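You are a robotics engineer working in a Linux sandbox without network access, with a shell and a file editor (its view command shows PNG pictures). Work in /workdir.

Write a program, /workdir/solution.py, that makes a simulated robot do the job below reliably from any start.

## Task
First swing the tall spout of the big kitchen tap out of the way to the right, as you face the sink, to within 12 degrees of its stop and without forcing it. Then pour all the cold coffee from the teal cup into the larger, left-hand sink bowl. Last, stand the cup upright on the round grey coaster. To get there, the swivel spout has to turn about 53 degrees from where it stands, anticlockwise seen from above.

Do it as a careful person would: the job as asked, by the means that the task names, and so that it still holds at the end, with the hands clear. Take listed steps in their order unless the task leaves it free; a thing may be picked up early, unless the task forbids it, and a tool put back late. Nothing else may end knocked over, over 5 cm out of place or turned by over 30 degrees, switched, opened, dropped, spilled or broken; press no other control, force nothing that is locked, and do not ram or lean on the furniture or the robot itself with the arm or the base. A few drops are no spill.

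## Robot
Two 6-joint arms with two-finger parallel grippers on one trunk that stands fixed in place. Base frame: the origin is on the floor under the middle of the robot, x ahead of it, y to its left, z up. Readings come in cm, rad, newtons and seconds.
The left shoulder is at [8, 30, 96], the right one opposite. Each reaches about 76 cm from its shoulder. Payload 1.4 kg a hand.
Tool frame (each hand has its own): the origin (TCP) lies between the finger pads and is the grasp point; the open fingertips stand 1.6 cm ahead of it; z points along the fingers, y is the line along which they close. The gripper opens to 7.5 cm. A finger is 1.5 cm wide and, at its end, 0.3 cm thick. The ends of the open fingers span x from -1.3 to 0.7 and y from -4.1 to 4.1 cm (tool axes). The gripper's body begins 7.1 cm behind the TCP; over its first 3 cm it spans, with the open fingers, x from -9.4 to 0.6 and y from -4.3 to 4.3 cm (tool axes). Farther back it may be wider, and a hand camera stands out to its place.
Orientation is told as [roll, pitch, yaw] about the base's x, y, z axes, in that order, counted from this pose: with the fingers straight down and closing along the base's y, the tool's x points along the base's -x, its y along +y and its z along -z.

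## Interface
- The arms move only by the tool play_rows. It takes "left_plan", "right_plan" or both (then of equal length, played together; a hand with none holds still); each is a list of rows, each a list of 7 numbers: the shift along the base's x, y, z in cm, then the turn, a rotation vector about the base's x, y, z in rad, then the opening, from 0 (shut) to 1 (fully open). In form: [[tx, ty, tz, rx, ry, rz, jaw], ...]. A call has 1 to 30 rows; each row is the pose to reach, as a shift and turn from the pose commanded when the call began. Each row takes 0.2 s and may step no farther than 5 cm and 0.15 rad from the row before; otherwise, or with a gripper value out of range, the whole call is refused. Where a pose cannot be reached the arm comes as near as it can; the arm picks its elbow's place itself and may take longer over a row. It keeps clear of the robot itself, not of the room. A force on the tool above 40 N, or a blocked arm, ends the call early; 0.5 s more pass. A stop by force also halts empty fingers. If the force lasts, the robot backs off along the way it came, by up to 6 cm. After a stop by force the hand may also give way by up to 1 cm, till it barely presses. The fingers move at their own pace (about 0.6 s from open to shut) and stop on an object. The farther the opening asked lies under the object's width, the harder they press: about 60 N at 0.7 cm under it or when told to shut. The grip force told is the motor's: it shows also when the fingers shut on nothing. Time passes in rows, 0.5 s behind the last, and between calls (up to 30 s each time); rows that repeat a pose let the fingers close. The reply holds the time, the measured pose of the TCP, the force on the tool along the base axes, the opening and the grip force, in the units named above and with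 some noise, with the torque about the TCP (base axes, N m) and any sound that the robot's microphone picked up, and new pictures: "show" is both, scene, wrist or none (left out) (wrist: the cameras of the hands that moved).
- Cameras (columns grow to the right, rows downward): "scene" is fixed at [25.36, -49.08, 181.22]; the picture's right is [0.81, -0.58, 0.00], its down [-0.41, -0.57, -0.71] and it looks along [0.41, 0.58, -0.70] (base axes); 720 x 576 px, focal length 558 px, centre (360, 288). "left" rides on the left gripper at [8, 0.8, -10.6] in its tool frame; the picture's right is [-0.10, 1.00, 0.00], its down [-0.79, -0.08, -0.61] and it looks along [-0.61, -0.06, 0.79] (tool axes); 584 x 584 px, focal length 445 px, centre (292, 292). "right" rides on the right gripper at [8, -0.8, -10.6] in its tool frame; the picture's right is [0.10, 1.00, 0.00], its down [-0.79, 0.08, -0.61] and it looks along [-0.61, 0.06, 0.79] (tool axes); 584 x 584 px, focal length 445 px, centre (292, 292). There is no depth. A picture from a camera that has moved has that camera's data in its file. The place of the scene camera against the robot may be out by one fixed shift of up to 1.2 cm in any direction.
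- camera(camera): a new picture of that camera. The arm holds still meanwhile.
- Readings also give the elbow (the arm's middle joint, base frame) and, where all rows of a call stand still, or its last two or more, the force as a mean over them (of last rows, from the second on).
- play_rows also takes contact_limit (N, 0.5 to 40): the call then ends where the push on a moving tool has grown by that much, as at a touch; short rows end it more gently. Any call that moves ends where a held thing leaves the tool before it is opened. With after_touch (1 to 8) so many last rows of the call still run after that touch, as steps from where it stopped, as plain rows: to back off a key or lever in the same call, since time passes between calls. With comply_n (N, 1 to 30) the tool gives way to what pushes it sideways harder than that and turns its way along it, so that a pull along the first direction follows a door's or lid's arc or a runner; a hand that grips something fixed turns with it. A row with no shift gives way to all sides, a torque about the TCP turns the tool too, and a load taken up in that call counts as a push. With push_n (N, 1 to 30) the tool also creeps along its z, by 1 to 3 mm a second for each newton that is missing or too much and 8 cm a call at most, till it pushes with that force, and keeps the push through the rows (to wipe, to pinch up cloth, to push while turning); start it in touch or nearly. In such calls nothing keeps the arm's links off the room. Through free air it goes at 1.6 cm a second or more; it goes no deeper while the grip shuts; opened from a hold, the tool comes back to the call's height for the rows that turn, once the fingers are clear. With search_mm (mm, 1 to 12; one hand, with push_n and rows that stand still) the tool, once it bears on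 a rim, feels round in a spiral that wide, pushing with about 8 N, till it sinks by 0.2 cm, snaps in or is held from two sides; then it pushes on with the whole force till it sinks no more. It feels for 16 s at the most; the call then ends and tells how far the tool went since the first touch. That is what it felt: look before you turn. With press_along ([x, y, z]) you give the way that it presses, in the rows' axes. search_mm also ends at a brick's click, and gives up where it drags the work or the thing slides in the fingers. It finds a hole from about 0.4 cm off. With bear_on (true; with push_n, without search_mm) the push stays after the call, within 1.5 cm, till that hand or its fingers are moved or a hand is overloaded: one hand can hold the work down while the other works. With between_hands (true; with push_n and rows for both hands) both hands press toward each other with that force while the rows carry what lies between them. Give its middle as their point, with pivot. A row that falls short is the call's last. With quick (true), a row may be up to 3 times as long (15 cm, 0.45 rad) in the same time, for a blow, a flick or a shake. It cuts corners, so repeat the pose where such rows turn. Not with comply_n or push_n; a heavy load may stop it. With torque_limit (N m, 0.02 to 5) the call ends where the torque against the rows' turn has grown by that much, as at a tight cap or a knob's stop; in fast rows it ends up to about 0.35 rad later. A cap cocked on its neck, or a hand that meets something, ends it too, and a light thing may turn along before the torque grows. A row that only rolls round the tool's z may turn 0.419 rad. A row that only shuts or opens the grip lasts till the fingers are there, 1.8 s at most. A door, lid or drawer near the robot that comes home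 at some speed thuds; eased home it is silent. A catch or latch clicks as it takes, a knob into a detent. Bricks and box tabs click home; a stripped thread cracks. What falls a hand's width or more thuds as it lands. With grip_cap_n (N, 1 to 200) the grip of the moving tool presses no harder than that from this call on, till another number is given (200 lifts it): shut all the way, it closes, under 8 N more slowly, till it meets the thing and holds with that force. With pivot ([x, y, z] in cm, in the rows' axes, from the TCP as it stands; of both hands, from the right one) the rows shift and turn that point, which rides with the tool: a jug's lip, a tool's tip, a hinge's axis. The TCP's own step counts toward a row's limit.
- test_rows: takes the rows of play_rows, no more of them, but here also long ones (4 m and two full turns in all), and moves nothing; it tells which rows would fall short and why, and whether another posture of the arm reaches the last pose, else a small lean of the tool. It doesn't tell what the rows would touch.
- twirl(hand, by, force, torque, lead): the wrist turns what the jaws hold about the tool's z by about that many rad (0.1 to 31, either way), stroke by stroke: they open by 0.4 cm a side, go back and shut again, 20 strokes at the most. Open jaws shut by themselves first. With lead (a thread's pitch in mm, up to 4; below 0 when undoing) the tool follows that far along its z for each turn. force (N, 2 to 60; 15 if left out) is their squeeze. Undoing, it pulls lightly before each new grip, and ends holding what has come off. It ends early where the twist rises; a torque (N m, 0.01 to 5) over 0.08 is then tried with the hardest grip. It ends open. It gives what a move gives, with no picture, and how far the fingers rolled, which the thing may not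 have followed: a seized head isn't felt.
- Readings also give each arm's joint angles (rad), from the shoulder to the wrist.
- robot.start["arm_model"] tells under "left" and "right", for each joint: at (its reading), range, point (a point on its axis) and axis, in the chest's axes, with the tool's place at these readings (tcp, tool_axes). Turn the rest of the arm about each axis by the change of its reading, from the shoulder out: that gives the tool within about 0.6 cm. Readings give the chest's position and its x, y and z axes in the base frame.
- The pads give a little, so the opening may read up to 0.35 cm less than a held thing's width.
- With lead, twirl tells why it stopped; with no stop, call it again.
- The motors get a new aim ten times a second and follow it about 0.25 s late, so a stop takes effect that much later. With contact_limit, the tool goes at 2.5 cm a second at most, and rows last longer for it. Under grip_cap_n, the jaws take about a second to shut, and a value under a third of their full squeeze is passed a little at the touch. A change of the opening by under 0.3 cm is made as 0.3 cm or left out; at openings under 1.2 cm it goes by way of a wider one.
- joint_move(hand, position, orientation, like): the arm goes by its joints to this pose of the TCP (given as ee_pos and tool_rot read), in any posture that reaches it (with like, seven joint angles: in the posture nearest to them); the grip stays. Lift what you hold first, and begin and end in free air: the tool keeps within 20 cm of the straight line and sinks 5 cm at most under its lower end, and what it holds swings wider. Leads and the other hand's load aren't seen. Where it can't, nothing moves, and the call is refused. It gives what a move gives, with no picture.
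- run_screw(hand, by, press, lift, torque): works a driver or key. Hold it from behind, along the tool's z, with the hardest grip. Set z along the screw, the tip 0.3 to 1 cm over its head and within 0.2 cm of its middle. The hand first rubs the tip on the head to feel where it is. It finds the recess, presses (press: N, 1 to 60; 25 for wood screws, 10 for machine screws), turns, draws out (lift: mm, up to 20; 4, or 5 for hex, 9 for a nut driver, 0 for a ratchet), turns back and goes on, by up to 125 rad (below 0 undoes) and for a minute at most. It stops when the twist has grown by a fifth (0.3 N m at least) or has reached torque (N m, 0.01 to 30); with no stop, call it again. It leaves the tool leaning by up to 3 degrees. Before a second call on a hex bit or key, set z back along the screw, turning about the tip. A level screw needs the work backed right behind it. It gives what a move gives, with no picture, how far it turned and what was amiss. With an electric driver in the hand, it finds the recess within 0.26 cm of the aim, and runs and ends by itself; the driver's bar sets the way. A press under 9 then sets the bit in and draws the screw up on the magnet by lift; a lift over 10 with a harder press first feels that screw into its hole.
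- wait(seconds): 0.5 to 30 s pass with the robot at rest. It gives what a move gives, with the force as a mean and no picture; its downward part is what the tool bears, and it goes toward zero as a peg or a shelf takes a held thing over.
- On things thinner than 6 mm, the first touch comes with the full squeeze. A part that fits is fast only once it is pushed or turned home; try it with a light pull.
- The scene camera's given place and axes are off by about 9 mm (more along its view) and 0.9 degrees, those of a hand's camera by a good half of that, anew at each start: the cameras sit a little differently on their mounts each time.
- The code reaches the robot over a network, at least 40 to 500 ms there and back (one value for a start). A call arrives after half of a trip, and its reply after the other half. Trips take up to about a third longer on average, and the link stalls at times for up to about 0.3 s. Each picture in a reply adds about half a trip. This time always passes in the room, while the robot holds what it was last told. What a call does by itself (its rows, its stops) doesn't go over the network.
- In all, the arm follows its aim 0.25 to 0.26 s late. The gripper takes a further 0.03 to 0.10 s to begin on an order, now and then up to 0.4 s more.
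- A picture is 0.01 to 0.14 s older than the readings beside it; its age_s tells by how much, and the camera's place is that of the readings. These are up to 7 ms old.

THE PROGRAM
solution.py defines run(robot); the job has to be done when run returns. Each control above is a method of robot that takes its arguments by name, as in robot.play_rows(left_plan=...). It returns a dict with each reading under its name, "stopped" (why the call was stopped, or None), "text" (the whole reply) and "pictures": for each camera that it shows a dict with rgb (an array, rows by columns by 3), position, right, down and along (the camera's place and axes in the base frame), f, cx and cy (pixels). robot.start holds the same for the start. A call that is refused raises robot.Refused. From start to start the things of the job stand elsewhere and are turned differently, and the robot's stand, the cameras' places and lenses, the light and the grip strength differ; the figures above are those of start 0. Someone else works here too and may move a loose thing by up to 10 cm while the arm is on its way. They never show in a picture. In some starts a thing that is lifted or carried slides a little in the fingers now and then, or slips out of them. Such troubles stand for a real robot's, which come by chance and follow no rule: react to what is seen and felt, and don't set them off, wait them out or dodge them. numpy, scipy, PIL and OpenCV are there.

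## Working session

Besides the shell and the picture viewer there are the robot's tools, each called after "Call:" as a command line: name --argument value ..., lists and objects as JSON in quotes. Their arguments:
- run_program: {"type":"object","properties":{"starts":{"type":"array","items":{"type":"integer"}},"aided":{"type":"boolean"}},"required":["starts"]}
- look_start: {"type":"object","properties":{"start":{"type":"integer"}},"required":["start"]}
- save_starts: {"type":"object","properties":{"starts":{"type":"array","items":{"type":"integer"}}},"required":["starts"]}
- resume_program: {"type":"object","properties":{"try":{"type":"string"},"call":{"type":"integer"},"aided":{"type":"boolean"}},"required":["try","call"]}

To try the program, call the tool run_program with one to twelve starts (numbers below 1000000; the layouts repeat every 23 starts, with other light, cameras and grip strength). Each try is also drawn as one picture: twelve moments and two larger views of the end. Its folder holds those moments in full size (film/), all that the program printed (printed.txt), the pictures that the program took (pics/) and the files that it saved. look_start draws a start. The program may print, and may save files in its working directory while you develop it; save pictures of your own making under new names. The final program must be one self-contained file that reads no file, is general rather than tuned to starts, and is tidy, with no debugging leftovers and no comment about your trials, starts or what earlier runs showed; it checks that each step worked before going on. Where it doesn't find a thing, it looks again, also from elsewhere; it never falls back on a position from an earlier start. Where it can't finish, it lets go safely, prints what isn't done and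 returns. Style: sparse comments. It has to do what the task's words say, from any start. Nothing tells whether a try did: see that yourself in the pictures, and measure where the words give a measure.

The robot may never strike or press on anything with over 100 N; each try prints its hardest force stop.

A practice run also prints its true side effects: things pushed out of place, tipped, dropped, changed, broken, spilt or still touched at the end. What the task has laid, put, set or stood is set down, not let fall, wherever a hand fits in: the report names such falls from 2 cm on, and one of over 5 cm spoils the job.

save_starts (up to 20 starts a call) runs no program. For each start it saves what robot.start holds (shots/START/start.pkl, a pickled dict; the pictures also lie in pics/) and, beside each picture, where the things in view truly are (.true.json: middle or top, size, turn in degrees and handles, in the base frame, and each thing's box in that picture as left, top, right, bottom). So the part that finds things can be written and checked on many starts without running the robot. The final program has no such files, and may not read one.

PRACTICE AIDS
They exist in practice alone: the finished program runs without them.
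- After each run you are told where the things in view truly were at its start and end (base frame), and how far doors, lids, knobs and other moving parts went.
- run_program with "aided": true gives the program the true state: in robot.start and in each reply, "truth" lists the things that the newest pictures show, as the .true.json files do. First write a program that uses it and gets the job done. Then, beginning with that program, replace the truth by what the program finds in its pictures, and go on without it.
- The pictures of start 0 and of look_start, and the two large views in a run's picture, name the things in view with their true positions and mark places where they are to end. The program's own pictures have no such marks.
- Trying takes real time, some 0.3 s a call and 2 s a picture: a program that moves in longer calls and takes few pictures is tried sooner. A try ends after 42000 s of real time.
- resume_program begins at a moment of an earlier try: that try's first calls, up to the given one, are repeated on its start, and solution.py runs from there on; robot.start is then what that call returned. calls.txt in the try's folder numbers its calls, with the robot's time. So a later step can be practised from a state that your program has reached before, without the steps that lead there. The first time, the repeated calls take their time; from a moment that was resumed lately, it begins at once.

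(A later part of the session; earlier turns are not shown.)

```bash
cd /workdir && cat src/d_view.py src/e_find.py
```

```text
# ---------------------------------------------------------------- pictures

Shape = namedtuple("Shape", "edges spots tint", defaults=(None, None))
Fit = namedtuple("Fit", "pos yaw skew edges fill")


class View:
    """A picture in which known shapes are sought.

    A placing has seven numbers: position, yaw, and the skew, the small turn about the anchor
    by which the camera truly stands off its given pose.
    """

    def __init__(self, picture, anchor=None, shift=0.0):
        self.pos = np.array(picture["position"], float) + shift
        self.axes = np.array([picture["right"], picture["down"], picture["along"]], float)
        self.f, self.centre = picture["f"], np.array([picture["cx"], picture["cy"]]) - 0.5
        self.anchor, self.skew = (self.pos, 0.8 * DEG) if anchor is None else (anchor, 3 * DEG)
        r, g, b = cv2.split(np.log(cv2.GaussianBlur(np.asarray(picture["rgb"], np.float32), (0, 0), 0.9) + 25))
        self.colour = np.dstack([(r + g + b) / 3, 1.5 * (r - g), 0.75 * (r + g) - 1.5 * b])
        gx, gy = (cv2.Sobel(self.colour, cv2.CV_32F, *d, scale=0.125) for d in ((1, 0), (0, 1)))
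        self.tensor = np.dstack([(gx * gx - gy * gy).sum(2), 2 * (gx * gy).sum(2), (gx * gx + gy * gy).sum(2)])
        self.free = np.ones(r.shape, np.float32)

    def within(self, frame):
        """The same view, told in another frame."""
        view = copy.copy(self)
        view.pos, view.anchor = (self.pos - frame.pos) @ frame.axes, (self.anchor - frame.pos) @ frame.axes
        view.axes = self.axes @ frame.axes
        return view

    def levelled(self, skew):
        """The same view, with a skew taken out."""
        view = copy.copy(self)
        view.pos, view.axes = self.anchor + turn(skew) @ (self.pos - self.anchor), self.axes @ turn(-skew)
        return view

    def pixels(self, local):
        return self.centre + self.f * local[..., :2] / np.maximum(local[..., 2:], 0.5)

    def project(self, points):
        return self.pixels((points - self.pos) @ self.axes.T)

    def hide(self, points, margin=4):
        hull = cv2.convexHull(self.project(points).clip(-5000, 5000).astype(np.int32))
        cv2.fillConvexPoly(self.free, hull, 0.0)
        cv2.polylines(self.free, [hull], True, 0.0, 2 * margin)

    def sample(self, image, uv):
        flat = uv.reshape(-1, 2).astype(np.float32)
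        rows = np.pad(flat, ((0, -len(flat) % 1024), (0, 0))).reshape(-1, 1024, 2)
        out = cv2.remap(image, rows, None, cv2.INTER_LINEAR).reshape(-1, *image.shape[2:])
        return out[:len(flat)].reshape(uv.shape[:-1] + image.shape[2:])

    def frames(self, placings):
        """Origins and transposed axes of placings, in the camera's frame."""
        seen = self.axes @ turn(-placings[:, 4:])
        origin = (seen @ (placings[:, :3] - self.anchor)[..., None])[..., 0] + self.axes @ (self.anchor - self.pos)
        axes = seen @ turn(placings[:, 3:4] * UP)
        return origin[:, None].astype(np.float32), axes.transpose(0, 2, 1).astype(np.float32)

    def spots(self, points, placings):
        origin, axes = self.frames(placings)
        return self.pixels(points[:, :3].astype(np.float32) @ axes + origin)

    def contour(self, edges, placings):
        """Pixels and pixel normals of the edges, for each placing."""
        origin, axes = self.frames(placings)
        edges = edges.astype(np.float32)
        points, along, radius = edges[:, :3] @ axes + origin, edges[:, 3:6] @ axes, edges[:, 6:7]
        if radius.any():
            across = np.cross(along, points)
            ratio = np.minimum(radius ** 2 / (across ** 2).sum(-1, keepdims=True), 0.9)
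            sideways = np.sign(radius) * np.sqrt(ratio * (1 - ratio))
            points = points + sideways * across - ratio * np.cross(across, along)
        step = unit(along[..., :2] * points[..., 2:] - points[..., :2] * along[..., 2:])
        return self.pixels(points), np.stack([-step[..., 1], step[..., 0]], -1)

    def in_sight(self, shape, pos, yaw):
        """The part of a shape that this view would show at a place."""
        placing = np.r_[pos, yaw, 0, 0, 0][None]
        free = cv2.erode(self.free, np.ones((9, 9), np.uint8), borderValue=0)
        edges = self.sample(free, self.contour(shape.edges, placing)[0][0]) > 0.5
        spots = self.sample(free, self.spots(shape.spots, placing)[0]) > 0.5
        return Shape(shape.edges[edges], shape.spots[spots], shape.tint) if min(edges.sum(), spots.sum()) > 8 else None

    def directions(self, blur):
        field = self.tensor[..., :2] / (self.tensor[..., 2:] + 0.025 ** 2) * self.free[..., None]
        return cv2.GaussianBlur(field, (0, 0), blur) * np.float32(max(1.0, blur / 1.5) ** 0.7)

    def support(self, field, edges, placings):
        """How well the picture's edges run along the given ones, from -1 to 1."""
        uv, n = self.contour(edges, placings)
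        seen = self.sample(field, uv)
        fit = seen[..., 0] * (n[..., 0] ** 2 - n[..., 1] ** 2) + 2 * seen[..., 1] * n[..., 0] * n[..., 1]
        return fit @ edges[:, 7] / edges[:, 7].sum()

    def fill(self, tint, spots, placings):
        """How well a tint from -1 to 1 agrees with the signs of the spots' weights."""
        return self.sample(tint, self.spots(spots, placings)) @ spots[:, 3] / np.abs(spots[:, 3]).sum()

    def slopes(self, edges, placing, sigma):
        """Pixels by which each edge moves across itself for one sigma of each number."""
        uv, n = self.contour(edges, placing + 0.02 * np.vstack([0 * sigma, np.diag(sigma)]))
        return ((uv[1:] - uv[0]) * n[0]).sum(-1).T / 0.02

    def refine(self, edges, placing, guess, sigma):
        for span in (5, 4, 3, 2, 2):
            uv, n = (a[0] for a in self.contour(edges, placing[None]))
            steps = np.linspace(-span, span, 25)
            probes = uv[:, None] + steps[:, None] * n[:, None]
            t = self.sample(self.tensor, probes)
            across = t[..., 0] * (n[:, :1] ** 2 - n[:, 1:] ** 2) + 2 * t[..., 1] * n[:, :1] * n[:, 1:]
            strength = np.sqrt(np.maximum(across, 0)) * self.sample(self.free, probes)
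            inner = strength[:, 1:-1]
            peak = inner * (inner >= strength[:, :-2]) * (inner >= strength[:, 2:])
            merit = peak / (peak + 0.04) * np.exp(-(steps[1:-1] / span) ** 2)
            offset, trust = steps[1:-1][merit.argmax(1)], merit.max(1) * edges[:, 7]
            slopes, step = self.slopes(edges, placing, sigma), np.zeros(7)
            for scale in (span, span / 2, span / 3, span / 3):
                w = 0.5 * trust / (1 + ((slopes @ step - offset) / scale) ** 2) ** 2
                step = np.linalg.solve(slopes.T @ (slopes * w[:, None]) + np.eye(7),
                                       slopes.T @ (w * offset) - (placing - guess) / sigma)
            placing = placing + step * sigma
        return placing

    def locate(self, shape, pos, spread, yaw=0.0, yaw_spread=1e-3, skew=None, tries=4000):
        """The best placing of a shape near a guess: many random ones, of which the best climb uphill."""
        random = np.random.default_rng(0)
        guess = np.r_[pos, yaw, 0, 0, 0]
        sigma = np.r_[spread, yaw_spread, np.ones(3) * (self.skew if skew is None else skew)]
        tint = shape.tint(self) * self.free if shape.tint else None

        def merit(placings, field):
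            total = self.support(field, shape.edges, placings) - 0.004 * (((placings - guess) / sigma) ** 2).sum(1)
            return total + 0.6 * self.fill(tint, shape.spots, placings) if shape.tint else total

        pool = guess + sigma * random.standard_normal((tries, 7))
        field = self.directions(4.0)
        merits = np.concatenate([merit(part, field) for part in np.array_split(pool, tries // 1000)])
        for keep, blur in ((60, 4.0), (50, 3.0), (30, 3.0), (20, 2.0), (12, 2.0), (8, 1.2), (6, 1.2)):
            pool, field = pool[np.argsort(-merits)[:keep]], self.directions(blur)
            slopes = self.slopes(shape.edges, pool[0], sigma) / blur
            shake = np.linalg.cholesky(np.linalg.inv(slopes.T @ slopes / len(slopes) + 4 * np.eye(7)))
            brood = pool[:, None] + sigma * (random.standard_normal((keep, 40, 7)) @ shake.T)
            brood[:, 0] = pool
            merits = merit(brood.reshape(-1, 7), field).reshape(keep, -1)
            pool, merits = brood[np.arange(keep), merits.argmax(1)], merits.max(1)
        pool, field = np.array([self.refine(shape.edges, p, guess, sigma) for p in pool]), self.directions(0.7)
        best = pool[merit(pool, field).argmax()][None]
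        fill = self.fill(tint, shape.spots, best)[0] if shape.tint else 0.0
        return Fit(best[0, :3], best[0, 3], best[0, 4:], self.support(field, shape.edges, best)[0], fill)


def balanced(view):
    """Lightness, redness and yellowness against those of the counter, which fills most of a view."""
    usual = np.percentile(view.colour[::4, ::4][view.free[::4, ::4] > 0], 60, axis=0)
    return cv2.split(view.colour - usual.astype(np.float32))


def teal(view):
    _, red, yellow = balanced(view)
    return np.clip(np.minimum.reduce([-red - 0.18, 0.5 * (0.2 - yellow), yellow - 1.3 * red + 0.2]) / 0.1, -1, 1)


def grey(view):
    light, red, yellow = balanced(view)
    return np.clip(np.minimum.reduce([-red - 0.5 * yellow - 0.1, 1.5 * (red + 0.3), 0.5 * (light + 0.7)]) / 0.12, -1, 1)


def streaked(view):
    return view.directions(1.5)[..., 0]


def weighted(points, weight):
    return np.c_[points, np.full(len(points), weight / len(points))]


def cup_shape(front=1.0):
    """A cup over the middle of its foot, seen from x."""
    edges = [outline(arc(CUP_RADIUS, CUP_HEIGHT - 0.1, 28)), outline(arc(CUP_RADIUS - CUP_WALL, CUP_HEIGHT, 28)),
             tube(line([0, 0, 0.8], [0, 0, CUP_HEIGHT], 12), CUP_RADIUS, 1.5), outline(arc(CUP_RADIUS - 0.1, 0.1, 12, 0, 1.1))]
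    wall = np.vstack([arc(CUP_RADIUS, z, 7, 0, front) for z in (1.5, 3.5, 5.5, 7.3)])
    beside = np.array([[0, y, z] for y in (-5.5, -4.6, 4.6, 5.5) for z in (1, 3, 5, 7, 9)])
    above = np.array([[x, y, z] for x, z in ((0, CUP_HEIGHT + 0.4), (-CUP_RADIUS, CUP_HEIGHT + 1.2)) for y in (-2, 0, 2)])
    return Shape(np.vstack(edges), np.vstack([weighted(wall, 1), weighted(beside, -0.5), weighted(above, -0.5)]), teal)


def near_cup_shape():
    """A cup seen from beside its rim, as it is when in the fingers."""
    return cup_shape(0.6)._replace(edges=np.vstack([
        outline(arc(CUP_RADIUS - 0.05, CUP_HEIGHT - 0.05, 20, 0, 1.1)), outline(arc(CUP_RADIUS - 0.25, 0.1, 20, 0, 1.1)),
        tube(line([0, 0, 0.8], [0, 0, CUP_HEIGHT - 0.3], 14), CUP_RADIUS)]))


def coaster_shape():
    inside = np.vstack([arc(r, COASTER_HEIGHT, n) for r, n in ((1, 4), (2.5, 10), (3.8, 16))])
    around = np.vstack([arc(r, 0, 20) for r in (5.4, 6.4)])
    edges = [outline(arc(COASTER_RADIUS, COASTER_HEIGHT, 40)), outline(arc(COASTER_RADIUS, 0, 12, 0, 1.2))]
    return Shape(np.vstack(edges), np.vstack([weighted(inside, 1), weighted(around, -1)]), grey)


def tap_shape():
    head = np.vstack([arc(0.8, z, 7) for z in np.arange(18.0, 26.0)]) + [SPOUT_REACH, 0, 0]
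    return Shape(tap_edges(), weighted(head, 1), streaked)


CUP, NEAR_CUP, COASTER = cup_shape(), near_cup_shape(), coaster_shape()
TAP, SINK = tap_shape(), Shape(sink_edges())


def find_round(view, shape, guess, spread):
    """A cup or coaster on the counter, sought twice as its outline depends on the side it is seen from."""
    for reach, tries in ((spread, 8000 if spread > 3 else 3000), (1.0, 1000)):
        guess = np.r_[guess[:2], COUNTER]
        fit = view.locate(shape, guess, [reach, reach, 0.7], bearing(view.pos - guess), tries=tries)
        guess = fit.pos
    return fit


def find_cup(view, guess, spread):
    fit = find_round(view, CUP, guess, spread)
    return fit if fit.edges > 0.3 and fit.fill > 0.3 else None


def find_coaster(view, guess, spread):
    view = copy.copy(view)
    view.free = view.free * (cv2.erode(balanced(view)[1], np.ones((5, 5))) > -0.45)
    fit = find_round(view, COASTER, guess, spread)
    return fit if fit.edges > 0.45 and fit.fill > 0.1 and fit.edges + fit.fill > 0.75 else None


def find_sink(view):
    fit = view.locate(SINK, [90, 0, COUNTER], [15, 20, 0.8], 0.0, 4 * DEG, tries=16000)
    return fit if fit.edges > 0.2 else None


def find_tap(view, guess, spread, yaw, yaw_spread):
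    fit = view.locate(TAP, np.r_[guess[:2], COUNTER], [spread, spread, 0.7], yaw, yaw_spread, tries=12000)
    return fit if fit.edges > 0.35 and fit.fill > 0.35 and abs(fit.yaw - yaw) < 3 * yaw_spread else None


def cup_hull():
    return np.vstack([arc(CUP_RADIUS, z, 24) for z in (0, CUP_HEIGHT)])


def find_handle(view, cup):
    """Direction in which the cup's handle points."""
    view = view.levelled(cup.skew)
    loop = np.vstack([line([4, 0, 6.8], [6.4, 0, 6.8], 5), line([6.8, 0, 6.4], [6.8, 0, 2.6], 5),
                      line([6.4, 0, 2.2], [4, 0, 2.2], 5)])
    edges = np.vstack([tube(part, 0.5) for part in np.split(loop, 3)])
    body = copy.copy(view)
    body.free = view.free.copy()
    body.hide(cup.pos + cup_hull())
    angles = np.arange(0, 360, 4) * DEG
    placings = np.array([np.r_[cup.pos, angle, 0, 0, 0] for angle in angles])
    front = np.cos(angles - bearing(view.pos - cup.pos)) > 0
    merit = np.where(front, *(v.support(v.directions(1.5), edges, placings) for v in (view, body)))
    merit += view.fill(teal(view) * body.free, weighted(loop, 1), placings)
    return angles[merit.argmax()]


def find_held(view, frame, spread):
    """How a cup at the fingers lies in the frame where it is expected, or None."""
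    view = view.within(frame)
    view.free = np.ones_like(view.free)
    shape = view.in_sight(NEAR_CUP, np.zeros(3), bearing(view.pos))
    fits = []
    for wider in (1, 3) if shape else ():
        skew = np.array([4, 2 + 2 * wider, 0.5]) * DEG
        fits.append(view.locate(shape, np.zeros(3), wider * np.array(spread), bearing(view.pos), skew=skew))
        if fits[0].edges > 0.55:
            break
    fit = max(fits, key=lambda fit: fit.edges, default=None)
    if not fit or fit.edges < 0.25 or fit.fill < 0.3:
        return None
    return Pose(view.anchor + turn(-fit.skew) @ (fit.pos - view.anchor), turn(-fit.skew))


def find_covered(view, guess):
    """The part of the coaster that shows round the cup."""
    yaw = bearing(view.pos - guess)
    shape = view.in_sight(COASTER, guess, yaw)
    fit = shape and view.locate(shape, guess, [1.2, 1.2, 0.3], yaw, skew=DEG, tries=2000)
    return fit if fit and fit.edges > 0.35 and fit.fill > 0.1 else None
```

```bash
cd /workdir && cat src/f_job.py
```

```text
# ---------------------------------------------------------------- the job

CAMERA_IN_TOOL, CAMERA_TILT = np.array([8.0, 0.0, -10.6]), 37.7 * DEG
SWING, SWING_ENOUGH, TRAIL = 53 * DEG, 47 * DEG, 5 * DEG
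FULL_WEIGHT, EMPTY_WEIGHT = 3.4, 2.6
RIM_OPENING, SHUT_ON_NOTHING = 4.5, 0.12
RIM = np.array([0.0, 0.0, CUP_HEIGHT])
TURN_SPOUT, POUR, STAND_CUP = "swing the spout aside", "pour the coffee into the big bowl", "stand the cup on the coaster"


class Failed(Exception):
    """A step can't be finished."""


class Hitch(Exception):
    """The cup has to be put down and taken anew."""


def vantage(arm, target, dip, distance, aside=0.0, below=17 * DEG):
    """A pose from which the hand camera looks down on the target, under the fingertips."""
    yaw = arm.azimuth(target)
    changes = itertools.product(range(-35, 45, 5), (0, -3, -6, -9), (0, 5, 10))
    for steeper, farther, lower in sorted(changes, key=lambda c: abs(c[0]) - 3 * c[1] + 3 * c[2]):
        slope = dip + steeper * DEG
        eye = target - (distance + farther) * (np.cos(slope) * heading(yaw + aside) - np.sin(slope) * UP)
        axes = tool(yaw, np.pi / 2 - CAMERA_TILT - slope + below + lower * DEG)
        pose = Pose(eye - axes @ CAMERA_IN_TOOL, axes)
        if (eye - arm.root) @ heading(yaw) > 11 and pose.pos[2] > COUNTER + 13 and arm.reaches(pose):
            return pose
    return None


def rim_hold(side, lean):
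    """The cup in the tool frame, pinched by its left (1) or right (-1) wall as deep as the inner finger fits."""
    axes = tool(0.0, lean).T
    depth = np.interp(lean / DEG, [45, 50, 55, 60], [2.3, 1.85, 1.5, 1.2])
    return Pose(axes @ [-1.05, -3.05 * side, depth - CUP_HEIGHT], axes)


def at_spout(arm, pivot, angle, back, lean=102 * DEG):
    head = pivot + SPOUT_REACH * heading(angle) + SPOUT_GRIP_HEIGHT * UP
    yaw = arm.azimuth(head)
    return Pose(head - back * heading(yaw), tool(yaw, lean))


def standing(held, foot, yaw):
    """The tool pose that stands a held cup upright on this spot."""
    return chain(Pose(foot, about("z", yaw)), inverse(held))


def backed_out(pose, height):
    """Up and back along the middle of the wedge-shaped fingers."""
    return shifted(pose, height * (UP - 0.55 * heading(bearing(pose.axes[:, 2]))))


def tilt(pose):
    return np.arccos(np.clip(pose.axes[2, 2], -1, 1))


def rim_shift(change):
    return change.pos + change.axes @ RIM - RIM


class Job:
    def __init__(self, robot):
        self.robot = robot
        self.left, self.right = Arm(robot, "left"), Arm(robot, "right")
        self.undone = [TURN_SPOUT, POUR, STAND_CUP]
        self.sink = self.cup_at = self.coaster_at = self.coaster_noted = None
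        self.coaster_measured = False
        # The cup in the tool frame: as it is carried, as it was last seen, and as it was seen when gripped.
        self.held = self.seen = self.first_seen = None
        self.side = 1

    # Looking

    def scene(self):
        return View(self.robot.camera(camera="scene")["pictures"]["scene"])

    def look(self, arm):
        picture = self.robot.camera(camera=arm.hand)["pictures"][arm.hand]
        view = View(picture, arm.pose.pos, arm.pose.axes @ arm.mount)
        for hull in gripper_hulls(arm.width):
            view.hide(arm.pose.pos + hull @ arm.pose.axes.T)
        return view

    def look_at(self, arm, target, *manner):
        pose = vantage(arm, target, *manner)
        if not pose:
            return None
        arm.move(pose)
        return self.look(arm)

    def survey(self, arm, target):
        """Views from the scene camera, then from the hand in several directions."""
        yield self.scene()
        for angle in (0, 25 * DEG, -25 * DEG):
            aim = arm.root + about("z", angle) @ (target - arm.root)
            view = self.look_at(arm, aim, 42 * DEG, 0.85 * apart(aim, arm.root), 0.0, 12 * DEG)
            if view:
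                yield view
        self.park(arm)
        yield self.scene()

    def calibrate(self, arm):
        """Finds how the hand camera sits on its mount, from where it shows the fingers."""
        view = self.look(arm).within(arm.pose)
        view.free = np.ones_like(view.free)
        fit = view.locate(Shape(finger_edges(arm.width)), np.zeros(3), [0.5] * 3, skew=0.1 * DEG)
        if fit.edges > 0.45:
            arm.mount = arm.mount - fit.pos

    def park(self, arm):
        if arm.aim.pos[2] < COUNTER + 10:
            above = np.r_[arm.aim.pos[:2], COUNTER + 10.5]
            rises = [Pose(above, tool(arm.azimuth(above), lean * DEG)) for lean in range(10, 100, 5)]
            arm.move(next(filter(arm.reaches, rises), rises[-1]))
        arm.move(Pose(arm.root + [22, 0, 11], tool(0.0, 20 * DEG)))

    def by_sink(self, x, y, z=0.0):
        return self.sink.pos + self.sink.axes @ [x, y, z]

    # The spout

    def inspect_tap(self, arm, pivot, angle, back, spread, angle_spread):
        for farther, lean in ((0, 0), (5, 6), (2, -6)):
            arm.move(at_spout(arm, pivot, angle, back + farther, (83 - 0.8 * back + lean) * DEG))
            tap = find_tap(self.look(arm), pivot, spread, angle, angle_spread)
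            if tap:
                return tap
        return None

    def seek_tap(self):
        for view in self.survey(self.right, np.array([65.0, -10.0, COUNTER])):
            sink = find_sink(view)
            tap = sink and find_tap(view, sink.pos, 1.5, sink.yaw + np.pi, 18 * DEG)
            tap = tap and self.inspect_tap(self.right, tap.pos, tap.yaw, 22, 2.5, 6 * DEG)
            if tap:
                self.sink = Pose(np.r_[(sink.pos[:2] + 2 * tap.pos[:2]) / 3, COUNTER], about("z", sink.yaw / 2))
                return tap
        raise Failed("the tap was not found")

    def plan_swing(self, arm, tap, angle):
        """How far an arm can follow the spout's head, up to an angle, and how deep it can grip it for that."""
        plans = [(0.0, 0.0)]
        for depth in (1.5, 1.0, 0.5, 0.0):
            plans += [(a, depth) for a in itertools.takewhile(
                lambda a: arm.reaches(at_spout(arm, tap.pos, tap.yaw + a, -depth)), np.linspace(0, angle, 25))]
        return max(plans)

    def lead_spout(self, arm, tap, angle, limit, depth):
        """Leads the spout round by its head in a light grip; gives the angle that the hand went, and if it held."""
        asked = turned = 0.0
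        try:
            arm.move(at_spout(arm, tap.pos, tap.yaw, 7))
            arm.move(at_spout(arm, tap.pos, tap.yaw, -depth), step=1.5)
            arm.settle()
            origin = arm.pose.pos - depth * arm.pose.axes[:, 2]
            arm.grip(0.0, 8, grip_cap_n=10)
            for _ in range(4):
                more = min(angle - turned if asked else 0.9 * angle, limit - asked)
                if arm.width < 1.5 or more < DEG:
                    break
                steps = np.linspace(asked, asked + more, int(more / (2 * DEG)) + 3)[1:]
                arm.play([at_spout(arm, tap.pos, tap.yaw + a, -depth) for a in steps])
                asked += more
                chord = apart(arm.pose.pos - depth * arm.pose.axes[:, 2], origin)
                turned = 2 * np.arcsin(chord / (2 * SPOUT_REACH))
            held = arm.width > 1.5
            release = at_spout(arm, tap.pos, tap.yaw + turned, -depth)
        except Stopped:
            held, release = False, arm.aim
        arm.jaw = FULL_OPENING
        arm.play([release] * 5, grip_cap_n=200)
        arm.move(shifted(release, -8.5 * heading(bearing(release.axes[:, 2]))), step=1.5)
        return turned, held

    def swing_spout(self):
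        tap, arm, swung = self.seek_tap(), self.right, 0.0
        for _ in range(5):
            if self.plan_swing(arm, tap, SWING - swung)[0] < TRAIL:
                self.park(arm)
                arm = self.left if arm is self.right else self.right
                tap = self.inspect_tap(arm, tap.pos, tap.yaw, 22, 2.5, 4 * DEG) or tap
            tap = self.inspect_tap(arm, tap.pos, tap.yaw, 11, 1.2, 3 * DEG) or tap
            limit, depth = self.plan_swing(arm, tap, SWING - swung + TRAIL)
            if not limit:
                continue
            turned, held = self.lead_spout(arm, tap, SWING - swung, limit, depth)
            after = self.inspect_tap(arm, tap.pos, tap.yaw + turned, 22, 1.5, (6 if held else 15) * DEG)
            if after:
                seen = after.yaw - tap.yaw
                turned = np.clip(seen, turned - TRAIL, turned) if held else seen
            elif not held:
                break
            swung += turned
            if swung > SWING_ENOUGH:
                print(f"The spout has been swung by about {swung / DEG:.0f} degrees.")
                self.undone.remove(TURN_SPOUT)
                self.park(arm)
                return
            tap = after or tap._replace(yaw=tap.yaw + turned)
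        raise Failed("the spout did not turn far enough")

    # Taking the cup

    def follow_cup(self, guess):
        """Looks at the cup from above till it is where it was last seen."""
        for _ in range(3):
            view = self.look_at(self.left, guess + RIM / 2, 50 * DEG, 31)
            cup = view and find_cup(view, guess, 5)
            if not cup or apart(cup.pos, guess) < 5:
                return cup and (cup, view)
            guess = cup.pos
        return None

    def seek_cup(self):
        seen = self.cup_at is not None and self.follow_cup(self.cup_at)
        for view in () if seen else self.survey(self.left, self.by_sink(-42, 43)):
            cup = find_cup(view, self.by_sink(-42, 43), 12)
            seen = cup and self.follow_cup(cup.pos)
            if seen:
                break
        if not seen:
            raise Failed("the cup was not found standing on the counter")
        self.cup_at = seen[0].pos
        return seen

    def choose_hold(self, cup, handle):
        """Side, lean and yaw of a pinch that keeps the handle away from the fingers and from the lip."""
        options = []
        for side in (1, -1):
            for lean in np.array([45, 50, 55, 60]) * DEG:
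                for offset in np.arange(-30, 31, 5) * DEG:
                    yaw = self.left.azimuth(cup.pos) + offset
                    grasp = standing(rim_hold(side, lean), cup.pos, yaw)
                    gap = abs(wrap(handle - yaw - side * np.pi / 2))
                    if gap > 55 * DEG and self.left.reaches(grasp, shifted(grasp, 4 * UP)):
                        cost = abs(offset) + 4 * lean + 2 * max(0, gap - 150 * DEG) + 0.5 * max(0, 80 * DEG - gap)
                        options.append((cost, side, lean, yaw))
        if not options:
            raise Failed("the cup is out of reach")
        return min(options)[1:]

    def pinch(self, held, grasp):
        """Brings the fingers down round the cup's wall and shuts them, if the cup is seen there."""
        arm = self.left
        arm.move(backed_out(grasp, 4))
        arm.settle()
        arm.move(grasp, step=1.0)
        for _ in range(2):
            offset = find_held(self.look(arm), chain(arm.pose, held), [0.5, 0.5, 0.7])
            if not offset or np.linalg.norm(rim_shift(offset)) > 2.5:
                return False
            if abs(rim_shift(offset)[2]) < 0.4:
                break
            arm.move(shifted(arm.aim, rim_shift(offset) * UP), step=1.0)
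        arm.grip(0.0)
        gripped = SHUT_ON_NOTHING < arm.width < 2.4
        offset = gripped and find_held(self.look(arm), chain(arm.pose, held), [0.25, 0.15, 0.5])
        if not offset:
            arm.grip(RIM_OPENING)
            return False
        self.held = chain(held, Pose(rim_shift(offset), np.eye(3)))
        self.seen = self.first_seen = chain(held, offset)
        arm.load_at = self.held.pos + 4 * self.held.axes[:, 2]
        return True

    def pick_cup(self):
        arm = self.left
        for attempt in range(5):
            arm.jaw = RIM_OPENING
            cup, view = self.seek_cup()
            self.side, lean, yaw = self.choose_hold(cup, find_handle(view, cup))
            held = rim_hold(self.side, lean)
            arm.move(backed_out(standing(held, cup.pos, yaw), 5.5))
            near = find_cup(self.look(arm), cup.pos, 2)
            if not near or apart(near.pos, cup.pos) > 2.5 + 0.8 * attempt:
                continue
            grasp = standing(held, near.pos, yaw)
            if self.pinch(held, Pose(grasp.pos, turn(-(cup.skew + near.skew) * [0.5, 0.5, 0]) @ grasp.axes)):
                arm.play([arm.aim] * 3, load=FULL_WEIGHT if POUR in self.undone else EMPTY_WEIGHT)
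                arm.move(backed_out(arm.aim, 3), step=0.8)
                self.check_hold()
                return
            arm.move(backed_out(arm.aim, 6), step=1.5)
        raise Failed("the cup could not be gripped")

    def follow_hold(self):
        """Looks how the cup sits in the fingers now."""
        arm = self.left
        view = self.look(arm)
        change = arm.width > SHUT_ON_NOTHING and find_held(view, chain(arm.pose, self.seen), [0.2, 0.1, 0.4])
        if not change:
            raise Hitch("the cup has slipped")
        if np.linalg.norm(rim_shift(change)) > 0.35 or tilt(change) > 3.5 * DEG:
            self.held, self.seen = chain(self.held, change), chain(self.seen, change)

    def check_hold(self):
        self.follow_hold()
        slide = chain(inverse(self.first_seen), self.seen)
        if tilt(slide) > 15 * DEG or rim_shift(slide)[2] < -1.2:
            raise Hitch("the cup has slid in the fingers")

    # Pouring

    def carry(self, foot, step=1.6):
        yaw = self.left.azimuth(foot) + self.side * 3.2 / apart(foot, self.left.root)
        self.left.move(standing(self.held, foot, yaw), step=step, swing=0.06)

    def tipping(self, stage):
        """Tool pose at a stage of the pour from 0 to 1, with the cup's lip kept over the bowl."""
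        arm = self.left
        bowl = self.by_sink(*BOWL_FROM_TAP)
        lean = np.arctan2(-self.held.axes[0, 2], -self.held.axes[2, 2])
        axes = tool(0.0, lean + (100 * DEG - lean) * stage, self.side * 1.92 * stage)
        to_lip = axes @ (self.held.pos + self.held.axes @ [0, -self.side * CUP_RADIUS, CUP_HEIGHT])
        to_wrist = axes @ WRIST_IN_TOOL - to_lip
        for reach in min(np.clip(apart(bowl, arm.root), 58, 65), 57 + 20 * stage) - np.arange(0, 5, 0.25):
            lip = arm.root + reach * heading(arm.azimuth(bowl))
            lip[2] = COUNTER + 12.5 - 4.5 * stage
            swing = about("z", arm.azimuth(lip) + np.arcsin(to_wrist[1] / reach))
            pose = Pose(lip - swing @ to_lip, swing @ axes)
            if arm.reaches(pose):
                break
        return pose

    def leave_bowl(self):
        stage = tilt(chain(self.left.aim, self.held)) / (110 * DEG)
        if stage > 0.1:
            self.left.play([self.tipping(s) for s in np.linspace(min(stage, 1), 0, 24)])
        self.carry(self.by_sink(-44, 24, 4))

    def pour(self):
        arm = self.left
        x, y, _ = (chain(arm.aim, self.held).pos - self.sink.pos) @ self.sink.axes
        for y in (y, 24):
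            self.carry(self.by_sink(min(x, -41), y, 3.5))
        arm.move(self.tipping(0), step=1.6, swing=0.06)
        self.check_hold()
        arm.play([self.tipping(s) for s in np.linspace(0, 0.35, 12)])
        arm.play([self.tipping(s) for s in np.linspace(0.35, 1, 28)], load=EMPTY_WEIGHT)
        arm.play([arm.aim] * 12)
        self.follow_hold()
        tipped = tilt(chain(arm.pose, self.held))
        if tipped < 98 * DEG:
            raise Hitch("the cup did not tip far enough")
        print(f"The cup has been tipped by about {tipped / DEG:.0f} degrees over the big bowl.")
        self.undone.remove(POUR)
        self.leave_bowl()

    # Setting the cup down

    def follow_coaster(self, guess):
        """Looks at the coaster from above till it is where it was last seen."""
        for _ in range(3):
            view = self.look_at(self.left, guess, 58 * DEG, 27, 0.0, 12 * DEG)
            coaster = view and find_coaster(view, guess, 5)
            if not coaster or apart(coaster.pos, guess) < 4:
                return coaster
            guess = coaster.pos
        return None

    def seek_coaster(self):
        self.left.jaw, self.coaster_at = FULL_OPENING, None
        for view in self.survey(self.left, self.by_sink(-47, 43)):
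            coaster = find_coaster(view, self.by_sink(-47, 43), 9)
            coaster = coaster and self.follow_coaster(coaster.pos)
            if coaster:
                self.coaster_at, self.coaster_measured = coaster.pos, True
                return

    def coaster_in_scene(self):
        """Where the scene camera shows the coaster, unless the arm hides it."""
        coaster = self.coaster_measured and find_coaster(self.scene(), self.coaster_at, 5)
        return coaster if coaster and coaster.edges > 0.55 else None

    def check_coaster(self):
        now = self.coaster_noted and self.coaster_in_scene()
        if now and apart(now.pos, self.coaster_noted.pos) > 1.3:
            self.coaster_at, self.coaster_measured = self.coaster_at + now.pos - self.coaster_noted.pos, False
        self.coaster_noted = None
        if not self.coaster_measured:
            raise Hitch("the coaster has to be found again")

    def set_down(self, foot):
        """Lowers the cup till its weight no longer draws the hand down, and lets go."""
        arm = self.left
        self.carry(foot + 0.5 * UP, step=0.5)
        for _ in range(5):
            arm.play([arm.aim] * 6, load=0.0)
            sunk = arm.aim.pos[2] - arm.pose.pos[2]
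            if abs(sunk) > 0.2:
                arm.move(shifted(arm.aim, -sunk * UP), step=0.5)
            if arm.aim.pos[2] - arm.pose.pos[2] < 0.3:
                break
        arm.grip(RIM_OPENING)
        self.cup_at, self.held = foot, None
        arm.move(backed_out(arm.aim, 6), step=1.2)

    def stand_cup(self):
        self.check_coaster()
        self.follow_hold()
        foot = self.coaster_at + COASTER_HEIGHT * UP
        self.carry(foot + 2.5 * UP)
        self.left.settle()
        self.follow_hold()
        self.set_down(foot)

    def off_coaster(self):
        """How far the standing cup is from the coaster's middle; the next aim is shifted by that much."""
        for dip, aside in ((50, 0), (40, 20), (40, -20)):
            view = self.look_at(self.left, self.cup_at + 2 * UP, dip * DEG, 32, aside * DEG)
            cup = view and find_cup(view, self.cup_at, 3)
            if cup:
                view = view.levelled(cup.skew)
                view.hide(cup.pos + cup_hull(), 2)
                coaster = find_covered(view, cup.pos - COASTER_HEIGHT * UP) or find_coaster(view, cup.pos, 6)
                if coaster:
                    self.coaster_at = self.coaster_at + (coaster.pos - cup.pos) * [1, 1, 0]
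                    return apart(cup.pos, coaster.pos)
        self.coaster_measured = False
        return np.inf

    def let_go(self):
        """Frees the left hand; a cup that is still in it is first stood on the counter."""
        arm = self.left
        if self.held and arm.width > SHUT_ON_NOTHING:
            if ((arm.aim.pos - self.sink.pos) @ self.sink.axes)[1] < 24:
                self.leave_bowl()
            avoid = self.cup_at if self.coaster_at is None else self.coaster_at
            spots = self.cup_at, self.by_sink(-42, 36), self.by_sink(-42, 50)
            foot = min(spots, key=lambda p: apart(p, arm.aim.pos) + 10 * max(0, 9 - apart(p, avoid)))
            self.carry(foot + 2.5 * UP)
            self.set_down(foot)
        else:
            if self.held:
                self.cup_at = np.r_[chain(arm.pose, self.held).pos[:2], COUNTER]
            else:
                arm.grip(RIM_OPENING)
            self.held, arm.load = None, 0.0
            arm.move(backed_out(arm.aim, max(0.0, COUNTER + 14 - arm.aim.pos[2])), step=1.5)

    def deliver(self):
        """Takes the cup, empties it if it is still full, and sets it down where the coaster was seen."""
        for attempt in range(10):
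            try:
                if attempt:
                    self.let_go()
                if not self.coaster_measured:
                    self.seek_coaster()
                self.pick_cup()
                if POUR in self.undone:
                    self.pour()
                return self.stand_cup()
            except (Hitch, Stopped) as trouble:
                print(f"Taking the cup anew: {trouble}")
        raise Failed("the cup could not be brought to the coaster")

    def pour_and_stand(self):
        self.seek_coaster()
        self.coaster_noted = self.coaster_in_scene()
        if not self.coaster_noted:
            self.park(self.left)
            self.coaster_noted = self.coaster_in_scene()
        for tolerance in (1.4, 1.7, 2.0, 2.3):
            self.deliver()
            if self.off_coaster() < tolerance:
                print("The cup stands on the coaster.")
                self.undone.remove(STAND_CUP)
                return
        raise Failed("the cup was not seen on the coaster's middle")

    def work(self):
        for arm in (self.right, self.left):
            arm.jaw = FULL_OPENING
            self.park(arm)
            self.calibrate(arm)
        self.swing_spout()
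        self.pour_and_stand()

    def withdraw(self):
        if self.held:
            self.let_go()
        for arm in (self.left, self.right):
            self.park(arm)


def run(robot):
    job = Job(robot)
    for part in (job.work, job.withdraw):
        try:
            part()
        except (Failed, Hitch, Stopped, robot.Refused) as trouble:
            print(f"Stopped: {trouble}")
    if job.undone:
        print("Not done: " + "; ".join(job.undone) + ".")
```

```bash
cd /workdir && cat lib.py && cat src/shim.py && cat src/faults.txt && cat show.py && cat rep.sh build.sh ed.py && ls runs | tail -30
```

```text
import glob,pickle,json,os,time,sys
for _f in sorted(glob.glob('/workdir/src/[a-f]_*.py')): exec(compile(open(_f).read(),_f,'exec'))
np.set_printoptions(precision=2,suppress=True,linewidth=170)
def dots(im,uv,col=(0,255,0),s=1,r=1):
    for p in np.reshape(uv,(-1,2)):
        if np.all(np.abs(p)<5000): cv2.circle(im,tuple(np.round(((p+.5)*s-.5)*16).astype(int)),int(r*16),col,-1,cv2.LINE_AA,4)
def bgr(p,s=1):
    im=p['rgb'][:,:,::-1].copy()
    return cv2.resize(im,None,fx=s,fy=s,interpolation=cv2.INTER_CUBIC) if s!=1 else im
def label(im,t):
    im=np.ascontiguousarray(im);cv2.putText(im,t,(4,16),0,.5,(0,0,0),3);cv2.putText(im,t,(4,16),0,.5,(0,255,255),1);return im
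def grid(ims,cols,out,sc=1):
    H=max(i.shape[0] for i in ims);W=max(i.shape[1] for i in ims)
    ims=[cv2.copyMakeBorder(np.ascontiguousarray(i),0,H-i.shape[0],0,W-i.shape[1],0) for i in ims]
    while len(ims)%cols: ims.append(ims[0]*0)
    m=np.vstack([np.hstack(ims[i:i+cols]) for i in range(0,len(ims),cols)])
    cv2.imwrite(out,cv2.resize(m,None,fx=sc,fy=sc,interpolation=cv2.INTER_AREA))
def shot(s):
    d=pickle.load(open(f'/workdir/shots/{s}/start.pkl','rb'))
    return d,{x['name']:x for x in json.load(open(f'/workdir/shots/{s}/pics/000_scene.true.json'))['things']}
def placing(f): return np.r_[f.pos,f.yaw,f.skew][None]
SHOTS=sorted(int(x) for x in os.listdir('/workdir/shots'))
def entries(run):
    """Logged views of a run, with their pictures."""
    L=pickle.load(open(run+'/log.pkl','rb'))
    files=[f for f in sorted(glob.glob(run+'/pics/*.png')) if not os.path.basename(f).startswith('000_')]
    assert len(files)==len(L),(run,len(files),len(L))
    for e,f in zip(L,files):
        assert e['cam'] in f
        e['file']=f;e['name']=os.path.basename(run).replace('_start','/')+'#%d'%e['n']
    return L
def picture(e): return dict(e['pic'],rgb=cv2.imread(e['file'])[:,:,::-1].copy())
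def view_of(e):
    p=picture(e)
    if e['cam']=='scene': return View(p)
    pose=Pose(*e['pose']);v=View(p,pose.pos,pose.axes@e['mount'])
    for h in gripper_hulls(e['width']): v.hide(pose.pos+h@pose.axes.T)
    return v
def true_of(e,kind):
    t=e['truth'].get({"cup":"teal coffee cup","coaster":"slate coaster","tap":"swivel spout","sink":"swivel spout"}[kind])
    if not t: return None
    if kind=="cup": return np.r_[(np.array(t["centre"])-1.8*heading(t["yaw"]*DEG))[:2],COUNTER],t["yaw"]*DEG
    if kind=="coaster": return np.r_[t["centre"][:2],COUNTER],0.0
    return np.array(t["pivot"]),(204+t["now"])*DEG if kind=="tap" else 0.0
def drawn(e,fits=None,v=None,text=''):
    v=v or view_of(e);im=bgr(picture(e))
    edge=cv2.Canny((v.free*255).astype(np.uint8),50,100)>0;im[edge]=(255,0,255)
    for kind,a,kw,f,ok,uv in (e['calls'] if fits is None else fits):
        f=Fit(*f)
        dots(im,uv,(0,255,0) if ok else (0,0,255),r=1.3);text+=' %s %.2f/%.2f'%(kind[:4],f.edges,f.fill)
    return label(im if e['cam']=='scene' else im[::-1,::-1],e['name']+text)


# ==== development only
import pickle, sys, traceback
OVERRIDE = True
_LOG, _T = [], {}
np.set_printoptions(precision=2, suppress=True, linewidth=200)


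def _truth(r):
    for t in r.get("truth") or []:
        _T[t["name"]] = t


def _true(kind):
    t = _T.get({"cup": "teal coffee cup", "coaster": "slate coaster", "covered": "slate coaster", "tap": "swivel spout", "sink": "swivel spout"}[kind])
    if not t: return None
    if kind == "cup": return np.r_[(np.array(t["centre"]) - 1.8 * heading(t["yaw"] * DEG))[:2], COUNTER], t["yaw"] * DEG
    if kind in ("coaster", "covered"): return np.r_[t["centre"][:2], COUNTER], 0.0
    return np.array(t["pivot"]), (204 + t["now"]) * DEG if kind == "tap" else 0.0


class _Robot:
    def __init__(self, robot):
        self.r, self.start, self.Refused, self.n = robot, robot.start, robot.Refused, 0
        _truth(robot.start)

    def __getattr__(self, name):
        def call(**kw):
            r = getattr(self.r, name)(**kw)
            self.n += 1
            _truth(r)
            if r.get("stopped"): print("   STOPPED", self.n, r["stopped"])
            for l in r["text"].split("\n"):
                if any(w in l for w in ("sound", "heard", "thud", "click")): print("   ", l)
            self.last = r
            return r
        return call


def _caller():
    skip = ("run", "<module>", "call", "work", "pour_and_stand", "deliver", "init2", "note", "play2", "_caller", "look", "look_at", "move")
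    return "/".join([f.name for f in traceback.extract_stack() if f.filename == _caller.__code__.co_filename and f.name not in skip][-3:])


def _wrap():
    g = globals()
    look, scene, play, locate = Job.look, Job.scene, Arm.play, View.locate

    def note(job, arm):
        _LOG.append(dict(n=job.robot.n, who=_caller(), cam=arm.hand if arm else "scene", truth=copy.deepcopy(_T),
                         fresh=[t["name"] for t in job.robot.last.get("truth") or []],
                         pic={k: v for k, v in job.robot.last["pictures"][arm.hand if arm else "scene"].items() if k != "rgb"},
                         pose=arm and tuple(arm.pose), mount=arm and arm.mount.copy(), width=arm and arm.width,
                         held=job.held and tuple(job.held), seen=job.seen and tuple(job.seen), side=job.side, sink=job.sink and tuple(job.sink), calls=[]))
        c = _T.get("teal coffee cup")
        if job.held and c and "teal coffee cup" in _LOG[-1]["fresh"]:
            h = chain(arm.pose if arm else job.left.pose, job.held)
            print("   true cup", c["centre"], "tilt", c["tilt"], c["foot_top_z"], "yaw", c["yaw"], "w", job.left.width, "thought", "%.0f" % (tilt(h) / DEG),
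                  "off", h.pos + h.axes @ RIM / 2 - (np.array(c["centre"]) - 1.8 * heading(c["yaw"] * DEG)))
    init = View.__init__

    def init2(self, *a, **kw):
        init(self, *a, **kw)
        f = sys._getframe(1).f_locals
        self.tag = f["self"].robot.n
        note(f["self"], f.get("arm"))
    View.__init__ = init2

    def play2(self, poses, *a, **kw):
        room = min(self.joints(p)[1] for p in poses)
        try:
            play(self, poses, *a, **kw)
        finally:
            r = self.robot.last
            print("  ", self.robot.n, "t%.0f" % r["time"], _caller(), self.hand, self.aim.pos.round(1), "err", self.pose.pos - self.aim.pos,
                  (rotvec(self.pose.axes @ self.aim.axes.T) / DEG).round(1), "w", self.width, "F", r[self.hand + "_contact_force"],
                  "trim", (self.trim / DEG).round(1), "ROOM %.2f" % room if room < 0.03 else "")
    Arm.play = play2

    def locate2(self, *a, **kw):
        g["_fit"] = locate(self, *a, **kw)
        g["_drawn"] = self.contour(a[0].edges, np.r_[_fit.pos, _fit.yaw, _fit.skew][None])[0][0]
        return _fit
    View.locate = locate2

    def finder(kind):
        real = g["find_" + kind]

        def find(view, *a, **kw):
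            fit = real(view, *a, **kw)
            _LOG[-1]["calls"].append((kind, a, kw, tuple(_fit), fit is not None, _drawn))
            t = _true(kind)
            line = "FIT %s #%d %s %s pos %s yaw %.1f skew %s edges %.2f fill %.2f" % (
                kind, view.tag, _LOG[-1]["cam"], "ok" if fit else "NONE", _fit.pos, _fit.yaw / DEG, (_fit.skew / DEG).round(1), _fit.edges, _fit.fill)
            if t:
                err = _fit.pos - t[0]
                if kind == "tap":
                    err = err + SPOUT_REACH * (heading(_fit.yaw) - heading(t[1]))
                    line += " yawerr %.1f now %.1f" % (wrap(_fit.yaw - t[1]) / DEG, t[1] / DEG - 204)
                line += " ERR %s" % err
                if OVERRIDE and (not fit or np.linalg.norm(err) > (7 if _LOG[-1]["cam"] == "scene" else 3)):
                    line += " OVERRIDE"
                    fit = Fit(t[0], t[1], np.zeros(3), 1.0, 1.0)
            print(line)
            return fit
        g["find_" + kind] = find
    for kind in ("cup", "coaster", "covered", "tap", "sink"):
        finder(kind)
    handle, held, calibrate = find_handle, find_held, Job.calibrate

    def handle2(view, cup):
        h, t = handle(view, cup), _true("cup")
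        print("FIT handle %.0f" % (wrap(h) / DEG), "ERR %.0f" % (wrap(h - t[1]) / DEG) if t else "")
        return t[1] if OVERRIDE and t else h

    def held2(view, frame, spread):
        p = held(view, frame, spread)
        _LOG[-1]["calls"].append(("held", (tuple(frame),), {}, tuple(_fit), p is not None, _drawn))
        print("FIT held #%d" % view.tag, "ok" if p else "NONE", "rim", p.pos + p.axes @ RIM - RIM if p else _fit.pos, (_fit.skew / DEG).round(1), "edges %.2f fill %.2f" % (_fit.edges, _fit.fill))
        return p

    def calibrate2(self, arm):
        calibrate(self, arm)
        print("FIT mount", arm.hand, arm.mount, "edges %.2f" % _fit.edges)
    g["find_handle"], g["find_held"], Job.calibrate = handle2, held2, calibrate2


_wrap()
_run = run


def run(robot):
    import io, contextlib
    out = io.StringIO()
    with contextlib.redirect_stdout(out):
        try:
            _run(_Robot(robot))
        except Exception:
            traceback.print_exc(file=sys.stdout)
    pickle.dump(_LOG, open("log.pkl", "wb"))
    open("full.txt", "w").write(out.getvalue())
    print("\n".join(l for l in out.getvalue().split("\n") if l and (not l.startswith(("  ", "FIT")) or "STOPPED" in l or "File" in l)))


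def _faults():
    state = {}
    fc, fu, cc = Job.follow_coaster, Job.follow_cup, Job.check_coaster

    def rng(self):
        if "r" not in state:
            state["r"] = np.random.default_rng(int(self.robot.start["pictures"]["scene"]["rgb"].sum()))
        return state["r"]

    def follow_coaster(self, guess):
        c = fc(self, guess)
        if c and "coaster" not in state:
            r = rng(self)
            d = r.uniform(2.5, 7) * heading(r.uniform(-1.7, 1.7))
            state["coaster"] = 1
            print("FAULT coaster aim", d.round(1))
            c = c._replace(pos=c.pos + d)
        return c

    def follow_cup(self, guess):
        c = fu(self, guess)
        if c and "cup" not in state:
            r = rng(self)
            d = r.uniform(3, 9) * heading(r.uniform(1.4, 4.9))
            state["cup"] = 1
            print("FAULT cup aim", d.round(1))
            c = c[0]._replace(pos=c[0].pos + d), c[1]
        return c

    def check_coaster(self):
        if self.coaster_noted and rng(self).random() < 0.3:
            print("FAULT scene")
            self.coaster_noted = self.coaster_noted._replace(pos=self.coaster_noted.pos + [2, 0, 0])
        cc(self)
    Job.follow_coaster, Job.follow_cup, Job.check_coaster = follow_coaster, follow_cup, check_coaster


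_faults()
from lib import *
# show.py cols scale filter runs...
ims=[]
for r in sys.argv[4:]:
    for e in entries(r):
        if any(k in e['who']+':'+e['cam']+':'+','.join(c[0] for c in e['calls'])+'#%d;'%e['n'] for k in sys.argv[3].split('|')): ims.append(drawn(e))
grid(ims,int(sys.argv[1]),'v/a.png',float(sys.argv[2]))
#!/bin/sh
# rep.sh pattern runs...
p="$1"; shift
for r in "$@"; do echo "== $r"; grep -E "$p" $r/full.txt | sed 's/ F \[.*trim \[[^]]*\]//' | cut -c1-175; done
#!/bin/sh
cd /workdir; cat src/[a-f]_*.py > solution.py
[ "$1" = dev ] && cat src/shim.py >> solution.py
[ "$1" = log ] && sed 's/^OVERRIDE = True/OVERRIDE = False/' src/shim.py >> solution.py
python -c "import solution" && wc -l solution.py
def sub(f,a,b):
    f='/workdir/src/'+f;s=open(f).read(); assert s.count(a)==1,(f,a,s.count(a)); open(f,'w').write(s.replace(a,b))
009_start9
010_start11
010_start14
010_start15
010_start16
010_start17
010_start18
010_start19
010_start20
010_start21
010_start22
010_start7
011_start46
011_start47
011_start48
011_start49
011_start50
011_start51
011_start52
011_start54
011_start55
011_start58
011_start59
011_start62
012_start49
012_start57
012_start61
012_start63
012_start65
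012_start67
```

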